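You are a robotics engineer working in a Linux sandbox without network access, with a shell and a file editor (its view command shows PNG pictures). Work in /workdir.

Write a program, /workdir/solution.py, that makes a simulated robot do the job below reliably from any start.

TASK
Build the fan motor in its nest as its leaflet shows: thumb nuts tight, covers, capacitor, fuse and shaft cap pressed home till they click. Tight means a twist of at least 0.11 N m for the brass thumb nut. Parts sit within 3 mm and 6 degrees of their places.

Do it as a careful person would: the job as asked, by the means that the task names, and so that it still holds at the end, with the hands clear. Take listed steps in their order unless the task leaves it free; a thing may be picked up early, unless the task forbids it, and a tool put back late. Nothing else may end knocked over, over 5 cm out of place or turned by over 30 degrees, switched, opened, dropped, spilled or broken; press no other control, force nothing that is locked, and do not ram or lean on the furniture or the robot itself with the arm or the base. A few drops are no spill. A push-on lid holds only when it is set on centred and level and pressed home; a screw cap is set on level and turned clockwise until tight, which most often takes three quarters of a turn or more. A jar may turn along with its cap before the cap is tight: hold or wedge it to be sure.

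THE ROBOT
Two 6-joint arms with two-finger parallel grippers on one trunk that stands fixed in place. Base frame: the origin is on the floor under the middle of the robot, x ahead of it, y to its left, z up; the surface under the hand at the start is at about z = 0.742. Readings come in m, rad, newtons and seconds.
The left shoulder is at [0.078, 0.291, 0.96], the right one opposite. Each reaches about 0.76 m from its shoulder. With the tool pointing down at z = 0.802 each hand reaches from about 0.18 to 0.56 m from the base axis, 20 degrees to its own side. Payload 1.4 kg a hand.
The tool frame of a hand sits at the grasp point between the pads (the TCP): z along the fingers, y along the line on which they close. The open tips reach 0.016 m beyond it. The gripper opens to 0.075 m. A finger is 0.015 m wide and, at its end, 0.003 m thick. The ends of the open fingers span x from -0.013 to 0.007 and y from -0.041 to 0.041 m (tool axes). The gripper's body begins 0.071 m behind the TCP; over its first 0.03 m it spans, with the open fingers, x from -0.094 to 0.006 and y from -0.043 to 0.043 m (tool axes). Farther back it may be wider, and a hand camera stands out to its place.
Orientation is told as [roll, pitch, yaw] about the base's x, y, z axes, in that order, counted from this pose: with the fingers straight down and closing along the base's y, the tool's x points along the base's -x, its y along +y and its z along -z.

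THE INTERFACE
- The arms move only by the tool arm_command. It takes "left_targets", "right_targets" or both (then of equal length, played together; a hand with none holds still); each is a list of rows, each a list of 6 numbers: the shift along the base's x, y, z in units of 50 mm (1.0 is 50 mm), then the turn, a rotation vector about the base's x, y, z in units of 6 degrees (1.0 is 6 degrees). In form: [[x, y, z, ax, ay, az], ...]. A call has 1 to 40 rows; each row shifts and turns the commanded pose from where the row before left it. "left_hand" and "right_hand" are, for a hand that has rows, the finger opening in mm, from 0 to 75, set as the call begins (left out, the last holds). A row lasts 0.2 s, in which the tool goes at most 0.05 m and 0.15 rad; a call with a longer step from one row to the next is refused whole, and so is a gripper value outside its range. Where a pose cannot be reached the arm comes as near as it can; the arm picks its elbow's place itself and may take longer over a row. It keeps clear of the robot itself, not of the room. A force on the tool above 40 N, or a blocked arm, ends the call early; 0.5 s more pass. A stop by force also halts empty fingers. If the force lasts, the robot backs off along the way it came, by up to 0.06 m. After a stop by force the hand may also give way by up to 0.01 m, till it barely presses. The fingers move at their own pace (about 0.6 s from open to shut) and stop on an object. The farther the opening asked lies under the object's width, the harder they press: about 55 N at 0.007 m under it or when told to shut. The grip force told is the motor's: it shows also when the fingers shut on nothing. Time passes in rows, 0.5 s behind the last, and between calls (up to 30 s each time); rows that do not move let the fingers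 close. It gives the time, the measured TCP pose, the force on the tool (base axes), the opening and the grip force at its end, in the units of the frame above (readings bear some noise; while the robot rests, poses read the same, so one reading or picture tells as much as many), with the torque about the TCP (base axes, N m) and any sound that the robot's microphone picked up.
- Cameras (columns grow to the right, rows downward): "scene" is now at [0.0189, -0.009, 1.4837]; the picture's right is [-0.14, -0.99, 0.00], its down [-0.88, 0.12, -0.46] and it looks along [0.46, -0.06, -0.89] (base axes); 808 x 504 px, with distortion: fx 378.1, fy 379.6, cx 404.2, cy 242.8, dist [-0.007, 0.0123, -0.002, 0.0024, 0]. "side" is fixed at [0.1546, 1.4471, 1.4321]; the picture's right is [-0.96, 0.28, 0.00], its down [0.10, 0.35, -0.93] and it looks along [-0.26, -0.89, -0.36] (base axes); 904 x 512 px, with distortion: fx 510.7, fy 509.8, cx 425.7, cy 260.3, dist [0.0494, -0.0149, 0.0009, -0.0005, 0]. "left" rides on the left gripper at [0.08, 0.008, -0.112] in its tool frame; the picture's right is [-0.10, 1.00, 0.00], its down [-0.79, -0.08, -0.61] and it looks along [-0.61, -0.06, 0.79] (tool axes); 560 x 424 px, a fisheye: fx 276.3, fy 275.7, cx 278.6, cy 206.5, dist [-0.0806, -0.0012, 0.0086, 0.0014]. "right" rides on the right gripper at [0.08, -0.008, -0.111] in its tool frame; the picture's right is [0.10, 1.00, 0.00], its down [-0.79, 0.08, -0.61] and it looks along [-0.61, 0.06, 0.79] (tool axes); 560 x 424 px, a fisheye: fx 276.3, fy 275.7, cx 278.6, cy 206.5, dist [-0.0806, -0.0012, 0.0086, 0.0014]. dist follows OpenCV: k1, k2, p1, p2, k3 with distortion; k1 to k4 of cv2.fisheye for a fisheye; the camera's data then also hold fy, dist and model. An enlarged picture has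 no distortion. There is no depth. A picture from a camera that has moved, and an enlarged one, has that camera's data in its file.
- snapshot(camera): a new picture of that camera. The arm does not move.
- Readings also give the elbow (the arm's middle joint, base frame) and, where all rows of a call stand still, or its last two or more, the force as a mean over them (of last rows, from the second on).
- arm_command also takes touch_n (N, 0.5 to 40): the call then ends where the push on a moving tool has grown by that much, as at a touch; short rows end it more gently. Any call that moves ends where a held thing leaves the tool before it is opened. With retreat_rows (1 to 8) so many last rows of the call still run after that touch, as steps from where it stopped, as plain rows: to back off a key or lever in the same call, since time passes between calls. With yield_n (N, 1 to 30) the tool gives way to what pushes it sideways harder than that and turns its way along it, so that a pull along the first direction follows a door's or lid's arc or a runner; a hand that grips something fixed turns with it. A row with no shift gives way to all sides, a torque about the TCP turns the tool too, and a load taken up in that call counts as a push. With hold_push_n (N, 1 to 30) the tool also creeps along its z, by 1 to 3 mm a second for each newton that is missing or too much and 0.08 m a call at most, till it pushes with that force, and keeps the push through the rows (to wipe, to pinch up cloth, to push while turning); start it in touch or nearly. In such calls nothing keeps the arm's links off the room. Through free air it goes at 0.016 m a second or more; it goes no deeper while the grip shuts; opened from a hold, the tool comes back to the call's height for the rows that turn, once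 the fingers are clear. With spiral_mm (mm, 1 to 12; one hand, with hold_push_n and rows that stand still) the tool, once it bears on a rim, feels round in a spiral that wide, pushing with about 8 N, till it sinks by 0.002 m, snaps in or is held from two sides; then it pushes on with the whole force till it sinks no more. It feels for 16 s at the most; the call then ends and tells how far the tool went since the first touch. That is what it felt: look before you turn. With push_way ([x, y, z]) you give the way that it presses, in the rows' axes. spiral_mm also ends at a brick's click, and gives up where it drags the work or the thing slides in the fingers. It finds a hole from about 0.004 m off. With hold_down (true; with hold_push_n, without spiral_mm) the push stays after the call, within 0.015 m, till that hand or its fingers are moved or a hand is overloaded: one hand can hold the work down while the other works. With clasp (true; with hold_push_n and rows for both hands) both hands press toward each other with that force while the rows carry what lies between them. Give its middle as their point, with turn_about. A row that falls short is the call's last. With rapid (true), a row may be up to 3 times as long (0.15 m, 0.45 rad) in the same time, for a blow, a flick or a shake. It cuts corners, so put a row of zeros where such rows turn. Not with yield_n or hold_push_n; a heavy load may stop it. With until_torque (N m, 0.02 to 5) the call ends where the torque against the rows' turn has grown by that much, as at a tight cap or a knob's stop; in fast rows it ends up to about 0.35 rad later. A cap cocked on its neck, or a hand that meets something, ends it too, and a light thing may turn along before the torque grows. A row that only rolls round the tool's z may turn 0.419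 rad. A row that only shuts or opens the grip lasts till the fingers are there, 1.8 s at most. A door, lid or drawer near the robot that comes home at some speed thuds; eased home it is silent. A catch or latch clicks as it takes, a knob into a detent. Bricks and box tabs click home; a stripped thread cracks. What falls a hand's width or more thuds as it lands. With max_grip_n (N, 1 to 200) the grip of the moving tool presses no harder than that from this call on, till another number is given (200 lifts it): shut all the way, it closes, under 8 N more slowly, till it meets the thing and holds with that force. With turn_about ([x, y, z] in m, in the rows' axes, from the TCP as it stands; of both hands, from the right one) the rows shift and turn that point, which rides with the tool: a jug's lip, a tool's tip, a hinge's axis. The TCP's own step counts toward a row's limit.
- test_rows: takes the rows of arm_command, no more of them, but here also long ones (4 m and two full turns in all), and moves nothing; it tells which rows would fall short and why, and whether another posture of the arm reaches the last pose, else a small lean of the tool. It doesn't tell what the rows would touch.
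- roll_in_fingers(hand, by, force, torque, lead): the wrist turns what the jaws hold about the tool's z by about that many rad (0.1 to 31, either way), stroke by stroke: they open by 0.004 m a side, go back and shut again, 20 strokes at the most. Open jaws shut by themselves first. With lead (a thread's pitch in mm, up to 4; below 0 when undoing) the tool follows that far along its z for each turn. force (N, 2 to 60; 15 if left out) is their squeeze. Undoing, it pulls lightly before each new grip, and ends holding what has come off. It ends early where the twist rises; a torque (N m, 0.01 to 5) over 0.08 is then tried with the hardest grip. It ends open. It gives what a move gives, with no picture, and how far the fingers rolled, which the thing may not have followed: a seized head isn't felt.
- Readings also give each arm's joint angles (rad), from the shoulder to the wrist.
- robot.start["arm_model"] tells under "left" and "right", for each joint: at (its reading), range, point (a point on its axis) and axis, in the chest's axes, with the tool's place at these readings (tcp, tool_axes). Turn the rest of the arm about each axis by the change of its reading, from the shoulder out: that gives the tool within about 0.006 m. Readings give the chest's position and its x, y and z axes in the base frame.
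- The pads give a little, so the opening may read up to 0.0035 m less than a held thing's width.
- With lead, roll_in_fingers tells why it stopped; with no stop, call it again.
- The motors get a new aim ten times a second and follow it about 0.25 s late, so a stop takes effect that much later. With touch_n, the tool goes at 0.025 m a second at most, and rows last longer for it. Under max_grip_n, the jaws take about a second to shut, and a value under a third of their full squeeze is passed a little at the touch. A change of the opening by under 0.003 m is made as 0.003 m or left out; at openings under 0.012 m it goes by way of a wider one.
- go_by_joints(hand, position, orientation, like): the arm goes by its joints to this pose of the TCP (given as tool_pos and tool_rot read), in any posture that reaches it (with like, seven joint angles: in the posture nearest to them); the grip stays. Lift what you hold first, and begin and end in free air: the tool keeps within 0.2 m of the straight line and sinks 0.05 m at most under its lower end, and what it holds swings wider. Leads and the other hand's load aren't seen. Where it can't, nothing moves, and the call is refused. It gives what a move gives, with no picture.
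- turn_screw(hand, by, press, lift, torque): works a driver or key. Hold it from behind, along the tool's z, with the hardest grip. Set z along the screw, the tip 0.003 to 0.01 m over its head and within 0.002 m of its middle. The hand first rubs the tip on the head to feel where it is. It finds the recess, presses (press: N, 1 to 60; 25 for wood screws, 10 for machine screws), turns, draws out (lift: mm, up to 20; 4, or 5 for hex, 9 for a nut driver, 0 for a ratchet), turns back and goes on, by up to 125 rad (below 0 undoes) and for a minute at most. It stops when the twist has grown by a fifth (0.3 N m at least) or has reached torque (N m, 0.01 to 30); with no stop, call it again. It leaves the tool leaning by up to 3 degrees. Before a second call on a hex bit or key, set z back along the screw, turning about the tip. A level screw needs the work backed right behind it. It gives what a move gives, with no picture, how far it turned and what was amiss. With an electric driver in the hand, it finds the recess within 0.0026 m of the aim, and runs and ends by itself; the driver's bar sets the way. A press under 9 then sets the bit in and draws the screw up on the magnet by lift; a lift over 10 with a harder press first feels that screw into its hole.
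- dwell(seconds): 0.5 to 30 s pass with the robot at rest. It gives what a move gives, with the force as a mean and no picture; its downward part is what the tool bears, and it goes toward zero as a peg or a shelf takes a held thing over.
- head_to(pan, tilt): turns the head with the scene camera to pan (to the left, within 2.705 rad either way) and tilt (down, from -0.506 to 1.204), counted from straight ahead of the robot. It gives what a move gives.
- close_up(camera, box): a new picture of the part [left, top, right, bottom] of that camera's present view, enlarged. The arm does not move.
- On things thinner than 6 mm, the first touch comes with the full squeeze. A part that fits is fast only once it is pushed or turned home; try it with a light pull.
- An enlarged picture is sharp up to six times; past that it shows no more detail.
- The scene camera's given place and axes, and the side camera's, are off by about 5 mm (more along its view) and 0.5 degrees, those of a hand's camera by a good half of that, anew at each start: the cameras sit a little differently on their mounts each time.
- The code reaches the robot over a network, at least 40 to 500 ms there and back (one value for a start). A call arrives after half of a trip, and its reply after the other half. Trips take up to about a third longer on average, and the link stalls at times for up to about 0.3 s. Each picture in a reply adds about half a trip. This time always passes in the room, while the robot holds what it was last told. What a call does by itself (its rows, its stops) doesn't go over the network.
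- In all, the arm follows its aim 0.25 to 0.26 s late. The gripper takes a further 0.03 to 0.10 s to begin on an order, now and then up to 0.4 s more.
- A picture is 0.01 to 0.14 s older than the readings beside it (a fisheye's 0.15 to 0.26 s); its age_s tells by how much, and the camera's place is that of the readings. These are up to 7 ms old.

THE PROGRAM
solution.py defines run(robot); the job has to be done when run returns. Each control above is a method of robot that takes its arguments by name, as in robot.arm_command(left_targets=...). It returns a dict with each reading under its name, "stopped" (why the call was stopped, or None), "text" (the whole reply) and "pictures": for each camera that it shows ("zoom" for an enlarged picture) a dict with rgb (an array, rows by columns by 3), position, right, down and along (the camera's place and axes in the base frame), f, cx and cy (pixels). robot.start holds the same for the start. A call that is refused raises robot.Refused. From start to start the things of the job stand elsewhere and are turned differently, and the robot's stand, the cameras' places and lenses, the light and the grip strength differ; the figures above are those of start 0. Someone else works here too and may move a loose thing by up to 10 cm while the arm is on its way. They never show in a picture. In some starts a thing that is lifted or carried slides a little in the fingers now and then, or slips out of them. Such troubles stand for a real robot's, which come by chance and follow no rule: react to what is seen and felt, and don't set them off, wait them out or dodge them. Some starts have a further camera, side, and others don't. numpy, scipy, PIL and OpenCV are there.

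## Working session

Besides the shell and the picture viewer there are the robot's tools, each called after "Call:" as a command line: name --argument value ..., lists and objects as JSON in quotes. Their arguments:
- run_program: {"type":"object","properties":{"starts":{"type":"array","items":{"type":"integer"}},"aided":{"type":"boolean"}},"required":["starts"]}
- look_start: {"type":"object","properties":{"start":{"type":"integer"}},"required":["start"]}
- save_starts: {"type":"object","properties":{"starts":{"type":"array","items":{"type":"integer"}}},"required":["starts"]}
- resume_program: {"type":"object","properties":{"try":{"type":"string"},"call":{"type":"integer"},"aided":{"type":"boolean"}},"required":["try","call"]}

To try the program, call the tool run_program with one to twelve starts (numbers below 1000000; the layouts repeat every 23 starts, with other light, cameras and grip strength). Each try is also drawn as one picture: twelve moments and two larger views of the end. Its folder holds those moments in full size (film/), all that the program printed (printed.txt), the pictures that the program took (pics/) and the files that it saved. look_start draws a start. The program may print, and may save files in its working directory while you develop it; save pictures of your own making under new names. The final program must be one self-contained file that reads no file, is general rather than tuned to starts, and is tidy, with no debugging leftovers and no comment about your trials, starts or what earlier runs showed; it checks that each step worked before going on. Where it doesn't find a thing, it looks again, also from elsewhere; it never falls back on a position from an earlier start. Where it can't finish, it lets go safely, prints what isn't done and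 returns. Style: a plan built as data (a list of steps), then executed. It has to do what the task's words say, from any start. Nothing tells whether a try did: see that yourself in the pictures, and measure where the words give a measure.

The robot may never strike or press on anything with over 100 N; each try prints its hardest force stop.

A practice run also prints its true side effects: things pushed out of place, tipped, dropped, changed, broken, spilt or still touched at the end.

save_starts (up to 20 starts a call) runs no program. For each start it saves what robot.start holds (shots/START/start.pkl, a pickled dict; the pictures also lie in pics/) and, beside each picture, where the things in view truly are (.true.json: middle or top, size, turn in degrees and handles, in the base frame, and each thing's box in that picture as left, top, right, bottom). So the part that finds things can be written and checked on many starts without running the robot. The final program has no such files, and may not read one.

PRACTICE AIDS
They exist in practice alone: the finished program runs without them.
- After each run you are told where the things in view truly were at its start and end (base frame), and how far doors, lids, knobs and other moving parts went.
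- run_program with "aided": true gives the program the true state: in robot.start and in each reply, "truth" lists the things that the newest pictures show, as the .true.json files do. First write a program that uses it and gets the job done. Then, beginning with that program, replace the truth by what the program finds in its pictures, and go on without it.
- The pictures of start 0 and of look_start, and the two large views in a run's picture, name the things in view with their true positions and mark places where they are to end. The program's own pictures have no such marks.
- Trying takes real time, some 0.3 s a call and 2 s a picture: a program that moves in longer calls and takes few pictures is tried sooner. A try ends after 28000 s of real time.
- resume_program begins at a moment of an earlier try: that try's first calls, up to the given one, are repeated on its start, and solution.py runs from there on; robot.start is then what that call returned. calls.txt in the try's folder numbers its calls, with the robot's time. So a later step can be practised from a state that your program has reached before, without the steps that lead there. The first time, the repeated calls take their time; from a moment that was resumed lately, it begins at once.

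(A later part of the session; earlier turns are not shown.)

```bash
cd /workdir; wc -l src/*.py; cat src/00_head.py src/45_arm.py src/50_hand.py
```

```text
   111 src/00_head.py
   154 src/10_solids.py
   174 src/20_models.py
   241 src/30_vision.py
   192 src/35_survey.py
    57 src/40_belief.py
   121 src/45_arm.py
   178 src/50_hand.py
   280 src/55_bench.py
   315 src/60_planner.py
    92 src/65_travel.py
   173 src/70_skills.py
   171 src/72_fitting.py
    94 src/75_screw.py
   194 src/90_plan.py
  2547 total
"""Builds the fan motor in its nest, step by step as the leaflet shows.

Every thing is a small set of solids whose edges are fitted to enlarged pictures. The head camera
maps the table, the hand cameras guide each grasp and each fit, and every fit also corrects a model
of the arm's own errors. Parts are set by position, pressed by force, and checked by eye.
"""
import contextlib
import functools
import itertools
from dataclasses import dataclass

import cv2
import numpy as np
from scipy.spatial import ConvexHull, cKDTree
from scipy.spatial.transform import Rotation

MM = 1e-3
DEG = np.pi / 180
UP = np.array([0.0, 0.0, 1.0])
DOWN = np.diag([-1.0, 1, -1])
TABLE_Z = 0.742


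class Trouble(Exception):
    """A step did not work out."""


@contextlib.contextmanager
def tolerated():
    """Reports a trouble and goes on."""
    try:
        yield
    except Trouble as trouble:
        print("Trouble:", trouble)


# ---------------------------------------------------------------- poses

def unit(v):
    return v / np.maximum(np.linalg.norm(v, axis=-1, keepdims=True), 1e-12)


def pose(place=(0, 0, 0), turn=None):
    out = np.eye(4)
    out[:3, 3] = place
    if turn is not None:
        out[:3, :3] = turn
    return out


def spin(axis, angle):
    """Rotation matrices about a coordinate axis; the angle may be an array."""
    c, s = np.cos(angle), np.sin(angle)
    i, j = (axis + 1) % 3, (axis + 2) % 3
    out = np.zeros(np.shape(angle) + (3, 3))
    out[..., axis, axis] = 1
    out[..., i, i], out[..., i, j], out[..., j, i], out[..., j, j] = c, -s, s, c
    return out


def turn_of(vector):
    return cv2.Rodrigues(np.asarray(vector, float))[0]


def vector_of(turn):
    return Rotation.from_matrix(turn[..., :3, :3]).as_rotvec()


def inverse(T):
    return np.linalg.inv(T)


def carry(T, points):
    return points @ T[:3, :3].T + T[:3, 3]


def motion(twist, about):
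    """The rigid motion that turns by twist[3:] about a point and shifts it by twist[:3]."""
    turn = turn_of(twist[3:])
    return pose(about - turn @ about + twist[:3], turn)


def twist_of(T, about):
    return np.r_[carry(T, about) - about, vector_of(T)]


def moved(T, shift):
    return pose(shift) @ T


def angle_between(a, b):
    return np.arccos(np.clip(unit(a) @ unit(b), -1, 1))


def turn_onto(a, b):
    """The least rotation that takes direction a to direction b."""
    return turn_of(unit(np.cross(a, b)) * angle_between(a, b))


def heading(direction):
    return np.arctan2(direction[1], direction[0])


def wrap(angle, period=2 * np.pi):
    return (angle + period / 2) % period - period / 2


def spread(shift, turn):
    """A diagonal covariance of a twist from its deviations in mm and degrees."""
    return np.diag(np.r_[np.broadcast_to(shift, 3) * MM, np.broadcast_to(turn, 3) * DEG] ** 2)



# ---------------------------------------------------------------- an arm

FULL_GRIP, LIGHT_GRIP = 200, 9      # N


class Arm:
    """An arm's joints, from the base to the wrist's roll, and its commands."""

    LINKS = [(2, (0.02, 0, 0)), (1, (0, 0, 0.264)), (1, (0.245, 0, 0.06)), (1, (0.074, 0, 0)),
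             (2, (0, 0, 0)), (0, (0.1662, 0, -0.044))]
    TOOL = spin(1, np.pi / 2)
    LOW = np.array([-1.9, -0.7, -1.17, -1.53, -1.53, -2.05])
    HIGH = np.array([1.9, 2.0, 1.47, 1.53, 1.53, 2.05])
    STRAIGHT = -np.arctan2(0.245, 0.06)
    STRETCH = np.array([0, -0.49, 1, -0.51, 0, 0])      # bends the elbow and leaves the tool's direction and height
    STIFFNESS = np.array([80, 80, 80, 10, 10, 10.0])

    def __init__(self, robot, side):
        self.robot, self.side = robot, side
        self.sign = 1 if side == "left" else -1
        self.base = np.array([0.06, 0.3 * self.sign, 0.9604])
        self.rest = np.array([1.35 * self.sign, -0.03, 0.21, 1.39, 0, 0])
        self.sounds, self.most_grip = "", FULL_GRIP
        self.read(robot.start)
        self.aim, self.sent = self.q, self.reading

    def read(self, reply):
        turn = Rotation.from_euler("xyz", reply[self.side + "_tool_rot"]).as_matrix() @ DOWN
        self.reading = pose(reply[self.side + "_tool_pos"], turn)
        self.q = self.solve(self.reading)
        self.wrench = np.r_[reply[self.side + "_ft_force"], reply[self.side + "_torque"]]
        self.width, self.squeeze = reply[self.side + "_gripper_width"], reply[self.side + "_grasp_force"]
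        self.sounds += "".join(line for line in reply.get("text", "").splitlines() if line.startswith("heard"))
        self.reply = reply

    def chain(self, q):
        """The places and axes of the joints, the TCP's place last, and the tool's pose."""
        turn, places, axes = np.eye(3), [np.broadcast_to(self.base, q.shape[:-1] + (3,))], []
        for k, (axis, link) in enumerate(self.LINKS):
            turn = turn @ spin(axis, q[..., k])
            axes.append(turn[..., axis])
            places.append(places[-1] + turn @ link)
        tool = np.broadcast_to(np.eye(4), q.shape[:-1] + (4, 4)).copy()
        tool[..., :3, :3], tool[..., :3, 3] = turn @ self.TOOL, places[-1]
        return np.stack(places, -2), np.stack(axes, -2), tool

    def tool(self, q):
        return self.chain(q)[2]

    def solve(self, tool, least_bend=0.0):
        """The joints for tool poses; out of reach, the elbow comes out as straight as it may be."""
        turn = tool[..., :3, :3] @ self.TOOL.T
        wrist = tool[..., :3, 3] - turn @ self.LINKS[5][1] - self.base
        yaw = np.arctan2(wrist[..., 1], wrist[..., 0])
        turn = spin(2, -yaw) @ turn
        pitch = np.arctan2(-turn[..., 2, 0], turn[..., 0, 0])
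        out = np.hypot(wrist[..., 0], wrist[..., 1]) - 0.02 - 0.074 * np.cos(pitch)
        up = wrist[..., 2] + 0.074 * np.sin(pitch)
        upper, fore = 0.264, np.hypot(0.245, 0.06)
        bend = np.arccos(np.clip((out ** 2 + up ** 2 - upper ** 2 - fore ** 2) / (2 * upper * fore), -1, 1))
        bend = np.maximum(bend, least_bend)
        shoulder = np.arctan2(out, up) - np.arctan2(fore * np.sin(bend), upper + fore * np.cos(bend))
        elbow = bend + self.STRAIGHT
        return np.stack([yaw, shoulder, elbow, pitch - shoulder - elbow, np.arcsin(np.clip(turn[..., 1, 0], -1, 1)),
                         np.arctan2(-turn[..., 1, 2], turn[..., 1, 1])], -1)

    def slack(self, q):
        """How far the joints are from their nearest limit."""
        return np.minimum(q - self.LOW, self.HIGH - q).min(-1)

    def jacobian(self, q, point=(0, 0, 0)):
        places, axes, tool = self.chain(q)
        return np.c_[np.cross(axes, carry(tool, np.array(point)) - places[:-1]), axes].T

    def forcing(self, q, force, point, torque=(0, 0, 0)):
        """What to add to the joints' aim so that a point of the tool pushes with a force."""
        return self.jacobian(q, point).T @ np.r_[force, torque] / self.STIFFNESS

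    def rows(self, aims):
        """Rows of arm_command through these joint aims, with more put in where a step is too long."""
        rows = []
        for aim in aims:
            for count in itertools.count(1):
                poses = np.r_[[self.sent], self.tool(np.linspace(self.aim, aim, count + 1)[1:])]
                shifts = np.diff(poses[:, :3, 3], axis=0)
                turns = vector_of(poses[1:, :3, :3] @ poses[:-1, :3, :3].transpose(0, 2, 1))
                if np.linalg.norm(shifts, axis=1).max() < 0.047 and np.linalg.norm(turns, axis=1).max() < 0.145:
                    break
            rows += np.c_[shifts / 0.05, turns / (6 * DEG)].tolist()
            self.aim, self.sent = aim, poses[-1]
        return rows

    def follow(self, path, opening=None, most_grip=FULL_GRIP):
        """Runs through joint places, a row each at least; returns why it was stopped, if it was."""
        path = path + np.outer(np.maximum(self.LOW[2] + 0.04 - np.array(path)[:, 2], 0), self.STRETCH)
        rows = self.rows(np.clip(path, self.LOW - [0, 0.3, 0, 0, 0, 0], self.HIGH))
        options = {}
        if opening is not None:
            options[self.side + "_hand"] = float(np.clip(opening / MM, 0, 75))
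            if most_grip != self.most_grip:
                options["max_grip_n"] = self.most_grip = most_grip
        for k in range(0, len(rows), 40):
            try:
                self.read(self.robot.arm_command(**{self.side + "_targets": rows[k:k + 40]}, **options))
            except self.robot.Refused as refusal:
                self.anchor()
                raise Trouble(f"a move was refused: {refusal}") from refusal
            if stopped := self.reply["stopped"]:
                self.anchor()
                return stopped
        return None

    def anchor(self):
        """Makes the present pose the commanded one, which a stop leaves known only roughly."""
        self.aim, self.sent = self.q, self.reading
        with contextlib.suppress(self.robot.Refused):
            self.read(self.robot.go_by_joints(hand=self.side, position=self.reply[self.side + "_tool_pos"],
                                              orientation=self.reply[self.side + "_tool_rot"],
                                              like=self.reply[self.side + "_joint angles"]))


# ---------------------------------------------------------------- a hand: an arm with its errors and its camera

def way_out(tool):
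    """The direction in which open fingers come off what lies between them: up, and sideways too if the hand is rolled."""
    closing = tool[:3, 1]
    return unit(UP - closing * closing[2]) if abs(closing[2]) > 0.2 else UP


class Hand(Arm):
    """Moves and looks in the table's true frame, by what is believed of the arm's errors."""

    DRAG = np.array([4, 10, 9.5, 6.5, 6.3, 7]) * 1e-3
    SHAKE = np.array([1.5, 1.5, -1.3, -1.3, 1.1, 1.1, -0.9, -0.9, 0.7, 0.7, -0.5, -0.5, 0, 0, 0])
    PLAY = np.array([2, 2.5, 2.5, 2, 1.2, 1]) * 1e-3
    WANDER = np.array([3, 6, 8, 6, 4, 4]) * 1e-3
    CENTRE = np.array([0.5, 0, TABLE_Z])

    def __init__(self, robot, side, belief):
        super().__init__(robot, side)
        self.belief = belief
        first = robot.start["pictures"][side]
        self.lens = {key: first[key] for key in ("f", "cx", "cy", "dist")}
        self.offsets, self.wander, self.play, self.mount = ((side, n) for n in ("offsets", "wander", "play", "mount"))
        self.errors = ["stand", self.offsets, self.wander, self.play, self.mount]
        belief.set(self.offsets, np.zeros(6), np.diag(np.array([0.025, 0.025, 0.04, 0.06, 0.04, 0.05]) ** 2))
        belief.set(self.wander, np.zeros(6), np.diag(self.WANDER ** 2))
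        belief.set(self.play, np.zeros(6), np.diag(self.PLAY ** 2))
        belief.set(self.mount, inverse(self.reading) @ camera_of(first), spread(3, 0.4))
        self.trim, self.burden = np.zeros(6), None
        self.calibrated = False

    def error(self):
        return self.belief[self.offsets] + self.belief[self.wander] + self.belief[self.play]

    def true(self, q=None):
        """The tool's true pose at these joint readings, or now."""
        return motion(self.belief["stand"], self.CENTRE) @ self.tool((self.q if q is None else q) + self.error())

    def joints(self, tools):
        """The joint readings at which the tool truly has these poses."""
        error = self.error()
        least_bend = self.LOW[2] + error[2] - self.STRAIGHT
        return self.solve(inverse(motion(self.belief["stand"], self.CENTRE)) @ tools, max(least_bend, 0.1)) - error

    def reaches(self, tools, margin=0.06):
        q = self.joints(tools)
        return (self.slack(q) > margin) & (q[..., 2] + self.error()[2] > self.LOW[2])

    def camera(self):
        return self.true() @ self.belief[self.mount]

    def picture(self, points, margin):
        """An enlarged view of some points and of a margin (m) round them."""
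        local = carry(inverse(self.camera()), points)
        angle = np.minimum(np.arctan2(np.linalg.norm(local[:, :2], axis=1), local[:, 2]), 1.2)
        radius = self.lens["f"] * angle * (1 + self.lens["dist"][0] * angle ** 2)
        pixels = np.array([self.lens["cx"], self.lens["cy"]]) + unit(local[:, :2]) * radius[:, None]
        pixels = np.clip(pixels, (70, 10), (490, 330))
        half = np.ptp(pixels, axis=0).max() / 2 + self.lens["f"] * margin / np.linalg.norm(local, axis=1).min()
        half = np.clip(half, 45, 165)
        middle = np.clip((pixels.min(0) + pixels.max(0)) / 2, half, (560 - half, 424 - half))
        box = np.r_[middle - half, middle + half].tolist()
        return View(self.robot.close_up(camera=self.side, box=box)["pictures"]["zoom"], self.camera(), spread((0, 0, 2), 0.7))

    def carrying(self, q):
        return self.forcing(q, UP * self.burden[0], self.burden[1]) if self.burden else 0

    def gearing(self, q):
        """How the trim acts on the joints. Its third part stretches the arm, by the same length at any bend of the elbow."""
        rates = np.eye(6)
        rates[:, 2] = self.STRETCH / max(np.sin((q[2] - self.STRAIGHT) / 2), 0.1)
        return rates

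    def bias(self, q):
        """What the aim must differ from the joints for the arm to carry itself and its load."""
        return self.gearing(q) @ self.trim + self.carrying(q)

    def pressed(self):
        """Whether something pushes the tool aside or holds it up."""
        return np.linalg.norm(self.wrench[:2]) > 5 or self.wrench[2] > 2.5

    def drag(self, q):
        """How far each joint trails its aim, by a friction that grows with the weight of the hand and its load."""
        return self.DRAG + 0.07 * np.abs(self.forcing(q, UP * 7, (-0.044, 0, -0.09)) + self.carrying(q))

    def swing(self, q):
        """A change of aim that just takes every joint through its friction."""
        return (self.drag(q) + 2e-3) * [1, 1, -1, 1, 1, 1]

    def leading(self, path):
        """Aims for a path that run ahead of it by each joint's friction."""
        aims, drag = [], self.drag(self.q)
        lead = self.aim - self.bias(self.q) - self.q
        for before, q in zip([self.q, *path], path):
            lead = np.clip(np.clip(lead, -drag, drag) + 12 * (q - before), -drag, drag)
            aims.append(q + self.bias(q) + lead)
        return aims

    def send(self, aims, opening=None, most_grip=FULL_GRIP):
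        """Runs through joint aims, and lets the belief forget what the move has changed."""
        before, span = self.q, np.ptp(np.r_[[self.q], aims], axis=0)
        stopped = self.follow(aims, opening, most_grip)
        travel = np.maximum(np.abs(self.q - before), span - 2.6 * self.DRAG)
        for name, size, keep in ((self.play, self.PLAY, np.exp(-travel / 0.008)),
                                 (self.wander, self.WANDER, np.full(6, np.exp(-np.linalg.norm(self.q - before) / 1.5)))):
            self.belief.fade(name, keep, size)
        return stopped

    def move(self, path, opening=None):
        return self.send([q + self.bias(q) for q in path], opening)

    def line(self, goal, step, start=None):
        """Joint places along a straight way of the tool."""
        start = self.true() if start is None else start
        twist = twist_of(goal @ inverse(start), start[:3, 3])
        count = int(max(np.linalg.norm(twist[:3]) / step, np.linalg.norm(twist[3:]) / 0.1)) + 1
        return self.joints(np.array([motion(twist * (k + 1) / count, start[:3, 3]) @ start for k in range(count)]))

    def settle(self, path, opening=None, shake=SHAKE):
        """Runs a path in free air and ends with fading shakes, which take the joints through their friction."""
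        swing = self.swing(path[-1])
        if stopped := self.move([*path, *(path[-1] + np.outer(shake, swing))], opening):
            raise Trouble(stopped)
        if not self.pressed():
            miss = path[-1] - self.q
            share = np.clip(np.abs(miss / swing).max() / 2, 0.3, 0.8)
            self.trim = np.clip(self.trim + share * np.linalg.solve(self.gearing(self.q), miss), -0.016, 0.016)

    def glide(self, *tools):
        """Goes slowly and straight from pose to pose."""
        aims = self.leading(np.vstack([self.line(end, 4 * MM, start) for start, end in zip([None, *tools], tools)]))
        return self.send([*aims, aims[-1]])

    def rise(self, height):
        self.glide(moved(self.true(), UP * height))

    def withdraw(self, distance):
        self.glide(moved(self.true(), way_out(self.true()) * distance))

    def rub(self, tool, point, force, radius, lead=()):
        """Touches down at a pose and bears on it, shaking and circling ever less, so that a held part feels about."""
        share, swing = np.linspace(0, 1, len(self.SHAKE)), self.swing(self.q)
        circle = spin(2, 16 * share + self.reply["time_s"])[:, :, 0] * radius * np.interp(share, (0, 0.2, 0.85), (0, 1, 0))[:, None]
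        path = self.joints(np.array([moved(tool, shift) for shift in circle]))
        self.send([*self.leading(lead), *(q + self.bias(q) + self.forcing(q, -UP * force * min(1, 4 * part), point) + shake * swing
                                          for q, part, shake in zip(path, share, self.SHAKE))])

    def push(self, tool, point, forces):
        """Aims at a pose and pushes a point of the tool straight down on top of that, a row for each force."""
        q = self.joints(tool)
        return self.move([q + self.forcing(q, -UP * force, point) for force in forces])

    def home_in(self, point, place, within):
        """Nudges a point of the tool toward a place, till it is within some mm of it along each axis."""
        for _ in range(3):
            miss = place - carry(self.true(), point)
            if np.linalg.norm(miss / within) < MM or np.linalg.norm(self.wrench[:3]) > 5:
                break
            self.nudge(point, miss)

    def nudge(self, point, shift):
        """Shifts a point of the tool a little by shoulder and wrist alone, while friction holds the rest."""
        joints = [1, 3, 4]
        rates = self.jacobian(self.q + self.error(), point)[:3, joints]
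        step = np.zeros(6)
        step[joints] = np.linalg.solve(rates.T @ rates + 0.03 ** 2 * np.eye(3), rates.T @ shift)
        way, drag = np.sign(step), self.drag(self.q)
        slack = np.clip(0.9 * drag - (self.aim - self.bias(self.q) - self.q) * way, 0, 2.2 * drag)
        aim = self.aim + (way * slack + step) * (np.abs(step) > 1e-3)
        self.send([(self.aim + aim) / 2, aim])

    def grip(self, opening, most=FULL_GRIP):
        self.send([self.aim] * (2 if most == FULL_GRIP else 7), opening, most)

    def clicked(self):
        return "snap" in self.sounds or "click" in self.sounds
```

```bash
cd /workdir; cat src/70_skills.py
```

```text
# ---------------------------------------------------------------- taking and setting down

def lookout(bench, thing, plan):
    """From where, in a thing's frame, the hand sees it before a grasp: back along the fingers, and higher for a better view."""
    hand, T = plan.hand, bench.pose(thing)
    back = np.clip(0.03 - carry(inverse(plan.grasp), thing.kind.corners)[:, 2].min(), 0.035, 0.09)
    tools = [moved(T @ plan.grasp @ pose(-UP * back), UP * rise) for rise in np.arange(0, 0.09, 0.02)]
    points, others, obstacles = carry(T, thing.kind.skin), bench.bodies(bench.present([thing])), bench.obstacles([thing])

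    def merit(tool):
        eye = (tool @ bench.belief[hand.mount])[:3, 3]
        return (in_sight(eye, points, others).mean() + 0.6 * min(unit(eye - points.mean(0))[2], 0.5) - 2 * tool[2, 3]
                + hand.reaches(tool, 0.02) + 100 * clearance(gripper(plan.opening), tool, obstacles, 0.006))

    return inverse(T) @ max(tools, key=merit)


def approach(bench, thing, plan):
    """Brings the open hand over a thing, by sight; tells whether the thing rests as the plan took it to."""
    hand, over = plan.hand, lookout(bench, thing, plan)
    travel(bench, hand, bench.pose(thing) @ over, plan.opening)
    for _ in range(3):
        if not bench.recognise(hand, thing):
            return False
        if np.linalg.norm((bench.pose(thing) @ over - hand.true())[:3, 3]) < 3 * MM:
            break
        hand.settle(hand.line(bench.pose(thing) @ over, 0.01))
    return True


def take(bench, thing, plan):
    """Grips a thing over which the hand stands, and lifts it; tells whether it sits in the fingers as was planned."""
    hand, kind, tool = plan.hand, thing.kind, bench.pose(thing) @ plan.grasp
    for rises, within in (((0.028, 0.014), (1.3, 1.3, 4)), ((-2 * MM * plan.rough,), (1.8, 1.8, 1.5))):
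        hand.glide(*(moved(tool, way_out(tool) * rise) for rise in rises))
        hand.home_in(PAD, carry(tool, PAD) + way_out(tool) * rises[-1], within)
    if (hand.true() - tool)[2, 3] > 5 * MM:
        hand.withdraw(0.035)
        raise Trouble(f"the fingers do not get down to the {thing.name}")
    hand.grip(plan.width - kind.squash * MM, LIGHT_GRIP if plan.rough else FULL_GRIP)
    thing.hidden, thing.home = False, bench.pose(thing)[:3, 3] if thing.home is None else thing.home
    if not (min(kind.jaws) * MM if plan.rough else plan.width) - 7 * MM < hand.width < plan.width + 2 * MM:
        let_go(bench, hand, min(plan.opening, hand.width + 8 * MM), 0.035)
        raise Trouble(f"the fingers did not close on the {thing.name}")
    held = inverse(hand.true()) @ bench.pose(thing)
    middle = carry(held, kind.middle)
    bench.put(thing, moved(held, [0, -middle[1], 0]), bench.IN_HAND, hand)
    hand.burden = kind.weight, middle
    if kind.squash < 10:
        across = np.r_[held[1, :3], 0]
        thing.strain = np.eye(4) + np.outer(across, across) * ((hand.width + MM) / plan.width - 1)
    hand.settle(hand.line(moved(hand.true(), UP * 0.035), 0.008))
    if plan.rough:
        return True
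    bench.check_hold(hand, thing)
    return bench.read_marks(hand, thing) and angle_between(bench.belief[thing][:3, 2], held[:3, 2]) < 12 * DEG


def let_go(bench, hand, opening, rise, doubt=spread(0.7, 1)):
    """Opens the fingers and draws the hand off."""
    for thing in bench.things:
        if thing.holder is hand:
            bench.put(thing, bench.pose(thing), doubt)
    hand.burden = None
    hand.send([hand.q + hand.bias(hand.q)] * 2)
    hand.grip(opening)
    hand.withdraw(rise)


def set_aside(bench, thing, plan, unseen=False):
    """Sets a held thing down on the mat."""
    hand, goal = plan.hand, plan.tool @ inverse(plan.grasp)
    travel(bench, hand, moved(plan.tool, UP * 0.02))
    if not unseen:
        bench.belief.loosen(thing, bench.IN_HAND)
        bench.check_hold(hand, thing)
    tool = goal @ inverse(bench.belief[thing])
    if not hand.reaches(tool, 0) or clearance(gripper(hand.width), tool, bench.obstacles(), 0.01) < 0:
        tool = plan.tool
    tool = moved(grounded(thing, tool, bench.belief[thing]), -UP * MM)
    hand.rub(tool, PAD, 1, 0, hand.line(tool, 3 * MM))
    if not unseen and (hand.true() - tool)[2, 3] > 13 * MM:
        bench.shunned.append(goal[:3, 3])
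        hand.rise(0.03)
        raise Trouble(f"something is in the way where the {thing.name} was to be set down")
    let_go(bench, hand, plan.width + 14 * MM, 0.035)
    middles = (carry(T, thing.kind.middle) for T in (bench.pose(thing), goal))
    bench.put(thing, moved(goal, np.subtract(*middles) * [1, 1, 0]), bench.ON_TABLE)


def put_aside(bench, thing, avoid=(), roughest=np.inf):
    """Brings a thing to a roomy place on the mat; tells whether there was a way to."""
    plan = plan_aside(bench, thing, avoid) or plan_rough(bench, thing, avoid, roughest)
    if plan and approach(bench, thing, plan):
        set_aside(bench, thing, plan if take(bench, thing, plan) else plan_held(bench, thing), plan.rough)
        if plan.rough:
            thing.lost = True
            clear_hands(bench)
            bench.survey()
    return plan is not None


def make_room(bench, thing, goals=()):
    """Shifts what keeps the hand from a thing or its goals, or the thing itself, or at last the stand; tells whether it could."""
    def shifted(movable, places, **how):
        others, wanted = hindrances(bench, thing, functools.partial(places, bench, thing, **how), movable)
        return any(put_aside(bench, other, wanted) for other in others)

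    parts, everything = bench.loose([thing]), [one for one in bench.present([thing]) if not one.built]
    if goals and not easiest(sum(ends_of(bench, thing, bench.obstacles([thing, *parts]), goals), [])):
        return False
    return (shifted(parts, starts_of) or shifted(parts, ends_of, goals=goals) or put_aside(bench, thing, roughest=6)
            or shifted(everything, starts_of) or shifted(everything, starts_of, rough=True) or put_aside(bench, thing))


def hiding_places(bench, kind):
    """Yields places where a thing was sought in vain, and then others that cover what the head camera cannot see."""
    places = [place for sought, place in bench.doubts if sought is kind][-2:]
    cells = bench.unseen[np.linalg.norm(bench.unseen - bench.pose(bench.nest)[:3, 3], axis=1) < 0.42]
    while places or len(cells):
        place = places.pop() if places else cells[cKDTree(cells).query_ball_point(cells, 0.1, return_length=True).argmax()]
        cells = cells[np.linalg.norm(cells - place, axis=1) > 0.12]
        yield place


def seek(bench, name):
    """The loose thing of a name that is nearest to the nest; the hands' cameras look where the head's cannot."""
    for thorough, pitch in ((False, -0.6), (True, 0)):
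        for place in hiding_places(bench, KINDS[name]):
            if bench.nearest_loose(name):
                break
            hand = min(bench.hands, key=lambda one: np.linalg.norm(one.base - place))
            with tolerated():
                travel(bench, hand, vantage(bench, hand, place, 0.28, 0, pitch))
                for found in bench.search(Survey(hand.picture(place[None], 0.14)), thorough, [(gripper(hand.width)[:3], hand.true())]):
                    found.hidden = True
    if not (thing := bench.nearest_loose(name)):
        raise Trouble(f"no {name} is in sight")
    return thing


def fetch(bench, name, goals):
    """Gets a thing of a name into a hand, so that it can be brought to one of its goals; gives it and the plan for that."""
    thing = seek(bench, name)
    for _ in range(9):
        plan = plan_carry(bench, thing, goals)
        if plan is None:
            if not make_room(bench, thing, goals):
                raise Trouble(f"no grasp brings the {name} to its place")
            thing = seek(bench, name)
        elif approach(bench, thing, plan):
            if not take(bench, thing, plan) or plan.final:
                plan = plan_held(bench, thing, goals)
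            if plan.final:
                return thing, plan
            set_aside(bench, thing, plan)
    raise Trouble(f"the {name} was taken up too often")


def clear_hands(bench):
    """Puts down what the hands hold and takes them out of the way."""
    for thing in bench.present():
        hand = thing.holder
        for unseen in (False, False, True):
            if thing.holder and hand.width > min(thing.kind.jaws) * MM / 2:
                with tolerated():
                    set_aside(bench, thing, plan_held(bench, thing), unseen)
        if thing.holder and hand.width <= min(thing.kind.jaws) * MM / 2:
            thing.holder, thing.lost, hand.burden = None, True, None
    for hand in bench.hands:
        park(bench, hand)
```

```bash
cd /workdir; cat src/72_fitting.py
```

```text
# ---------------------------------------------------------------- fitting a part

class Fitting:
    """A held part on its way down into its seat."""

    OFFSETS = np.array([(0, 0), (0, 0), (1.3, 0), (-1.3, 0), (0, 1), (0, -1), (2.4, 0), (-2.4, 0), (1.2, 1.2), (-1.2, -1.2),
                        (1.2, -1.2), (-1.2, 1.2)]) * MM

    def __init__(self, bench, thing, step, plan):
        self.bench, self.thing, self.step, self.plan, self.hand = bench, thing, step, plan, plan.hand
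        self.goal = plan.tool @ inverse(plan.grasp)
        self.seat = pose(carry(bench.pose(bench.nest), np.array(step.seat) * MM), turn_onto(self.goal[:3, 2], UP) @ self.goal[:3, :3])
        self.drops = self.goal[2, 3] > self.seat[2, 3] + 2 * MM
        self.leans = angle_between(self.goal[:3, 2], UP) > 2.5 * DEG
        self.shallow = step.lead < 4
        self.guide = bench.last_built(step.guide)
        self.widest = min(0.45 * thing.kind.bulk.half.min(), 7 * MM)

    @property
    def point(self):
        return self.bench.belief[self.thing][:3, 3]

    def foot(self):
        return self.bench.pose(self.thing)[:3, 3]

    def height(self):
        return self.foot()[2] - TABLE_Z

    def proud(self):
        """How far the part is over its seat."""
        return self.foot()[2] - self.seat[2, 3]

    def target(self, height, guided=False):
        """The place of the part's foot at a height over the table; if guided, on the axis of the part that it meets."""
        place = np.r_[self.goal[:2, 3], TABLE_Z + height]
        if guided and self.guide is not self.bench.nest:
            place[:2] = carry(self.bench.pose(self.guide), UP * self.guide.kind.height)[:2]
        return place

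    def tool(self, place):
        return pose(place, self.goal[:3, :3]) @ inverse(self.bench.belief[self.thing])

    def look(self, place):
        bench = self.bench
        bench.orient(self.hand)
        bench.belief.loosen(self.thing, bench.IN_HAND / 9)
        bench.check_hold(self.hand, self.thing, [place - UP * 0.015])
        bench.study(self.hand, bench.view, self.guide)

    def line_up(self, height):
        for _ in range(4):
            self.look(self.target(height, True))
            over = self.target(height + 8 * MM, True)
            if clearance(gripper(self.hand.width), self.tool(self.goal[:3, 3]), self.bench.obstacles(), 0) < -4 * MM:
                raise Trouble(f"the {self.thing.name} has moved in the fingers")
            tilt = np.linalg.norm(vector_of(self.bench.pose(self.thing) @ inverse(self.goal)))
            if np.linalg.norm((self.foot() - over) * [1, 1, 0.5]) < 3.5 * MM and tilt < 2 * DEG:
                break
            self.hand.settle(self.hand.line(self.tool(over), 0.01))

    def inside(self, gate, guided):
        """Whether the part is seen to be in a gate. Of a shallow one, its height alone does not tell."""
        miss = self.foot() - self.target(gate - self.step.lead * MM, guided)
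        if not self.shallow:
            return np.linalg.norm(miss[:2]) < 6 * MM and self.height() < gate - 2.2 * MM
        miss[2], ray = max(miss[2] - (self.goal - self.seat)[2, 3], 0), unit(self.foot() - self.hand.camera()[:3, 3])
        return np.linalg.norm(miss - ray * (miss @ ray) / 2) < 1.4 * MM

    def enter(self, gate, guided):
        """Pokes the part into a gate; if it meets the rim, rubs it about there until it sinks in or is caught in the middle."""
        hand, drift, extra, trail, on_rim = self.hand, np.zeros(3), np.zeros(3), [], False
        sight = spin(2, heading(self.foot() - hand.camera()[:3, 3]))[:, :2]
        for k, offset in enumerate(self.OFFSETS):
            place = self.target(gate, guided) + sight @ offset
            if not on_rim:
                if k or abs(self.height() - gate - 7 * MM) > 4 * MM:
                    hand.glide(self.tool(place + UP * 7 * MM))
                hand.home_in(self.point, place + UP * 7 * MM, (1, 1, 4))
                hand.glide(self.tool(place - drift - UP * min(self.step.lead, 4) * MM))
                if not self.shallow and self.inside(gate, guided):
                    return
                drift = np.clip(drift + (self.foot() - place) * [0.5, 0.5, 0], -3 * MM, 3 * MM)
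            if self.step.gently:
                hand.rub(self.tool(place - drift - UP * 4 * MM), self.point, 0, 0)
            else:
                hand.rub(self.tool(place + extra - UP * MM), self.point, 1.2 + 0.1 * k, min((1 + k) * MM, self.widest))
            self.look(place)
            aside = np.linalg.norm((self.foot() - self.target(gate, guided))[:2])
            trail.append(self.foot())
            caught = k > 2 and aside < 1.5 * MM and np.ptp(trail[-3:], axis=0).max() < 0.5 * MM and self.height() < gate + MM
            if caught or self.inside(gate, guided):
                return
            on_rim = not self.step.gently and (aside < 4 * MM or self.height() > gate + MM)
            if on_rim:
                extra = np.clip(extra + (place - self.foot()) * [0.5, 0.5, 0], -4 * MM, 4 * MM)
            else:
                hand.rise(gate + 7 * MM - self.height())
        self.thing.sure = -1.0 if self.thing.sure < 3 else 2.0
        raise Trouble(f"the {self.thing.name} does not go in")

    def lower(self, height, force):
        """Lets the part down to a height, where it bears on what it meets."""
        tool = self.tool(self.target(height))
        self.hand.rub(tool, self.point, force, force * 2 * MM, self.hand.line(tool, 3 * MM))

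    def run(self):
        gates, end = np.array(self.step.gates) * MM, self.goal[2, 3] - TABLE_Z
        top = max(self.step.top * MM, end)
        travel(self.bench, self.hand, self.tool(self.target(top + 12 * MM, True)))
        try:
            self.line_up(top)
            for k, gate in enumerate(gates[gates > end + 2 * MM]):
                self.enter(gate, k == 0)
            if not self.shallow:
                self.lower(end, 0 if self.drops else 2)
        except Trouble:
            self.hand.rise(max(0, top + 12 * MM - self.height()))
            raise

    def accept(self):
        """Takes the part to be as low as its seat, which the camera cannot tell so well."""
        self.bench.belief.values[self.thing] = moved(self.bench.pose(self.thing), -UP * self.proud())

    def sits(self, proud, lean):
        """Whether the part is at most so many mm over its seat, and leans by at most so many degrees."""
        return self.proud() < proud * MM and angle_between(self.bench.pose(self.thing)[:3, 2], UP) < lean * DEG

    def inspect(self):
        """Looks how the part sits once it is let go, from elsewhere too if it does not show well."""
        bench, hand, thing = self.bench, self.hand, self.thing
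        hand.settle([hand.q])
        for swivel in (None, -0.6, 0.6):
            bench.put(thing, self.seat, spread((0.8, 0.8, 2), (2, 2, 1)))
            if swivel:
                travel(bench, hand, vantage(bench, hand, self.foot(), 0.17, swivel, 0.3))
            bench.orient(hand)
            if bench.look(hand, thing, spread(3, 6), need=0.45) or thing.clicked:
                return
        thing.lost, thing.built = True, False
        raise Trouble(f"the {thing.name} is not in its seat")

    def thumb(self, most, ahead, aside):
        """Presses with the fingertips on the part, which was let go, some mm off its middle as seen from the arm."""
        bench, hand, turn = self.bench, self.hand, self.plan.tool[:3, :3]
        opening, height = np.array(self.thing.kind.thumb) * MM
        tip = FINGERTIPS[np.argmin(FINGERTIPS @ turn[2])]
        shift = spin(2, heading(self.foot() - hand.base)) @ (ahead, aside, 0) * MM
        touch = pose(carry(bench.pose(self.thing), UP * height) + shift - turn @ tip, turn)
        if np.linalg.norm((touch - hand.true())[:3, 3]) > 0.05:
            travel(bench, hand, moved(touch, UP * 0.06), self.plan.opening)
        hand.settle(hand.line(moved(touch, UP * 8 * MM), 0.008))
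        hand.grip(opening)
        bench.orient(hand)
        hand.sounds = ""
        hand.rub(touch, tip, 1.5, 0, hand.line(touch, 3 * MM))
        self.press(moved(touch, -UP * self.proud()), tip, most)
        hand.grip(self.plan.opening)
        hand.glide(moved(touch, UP * 0.02))

    def press(self, tool, point, most):
        """Pushes a point of the tool down ever harder, until there is a click; then eases off."""
        hand, force, aim = self.hand, 0, tool
        while force < most and not hand.clicked():
            aim = moved(tool, UP * max(0, (carry(hand.true(), point) - carry(tool, point))[2]))
            force = 0 if hand.push(aim, point, np.linspace(force, force + 4, 4)[1:]) else force + 4
            if not force:
                break
        hand.push(aim, point, np.linspace(force, 0, 4))
        self.thing.clicked |= hand.clicked()
```

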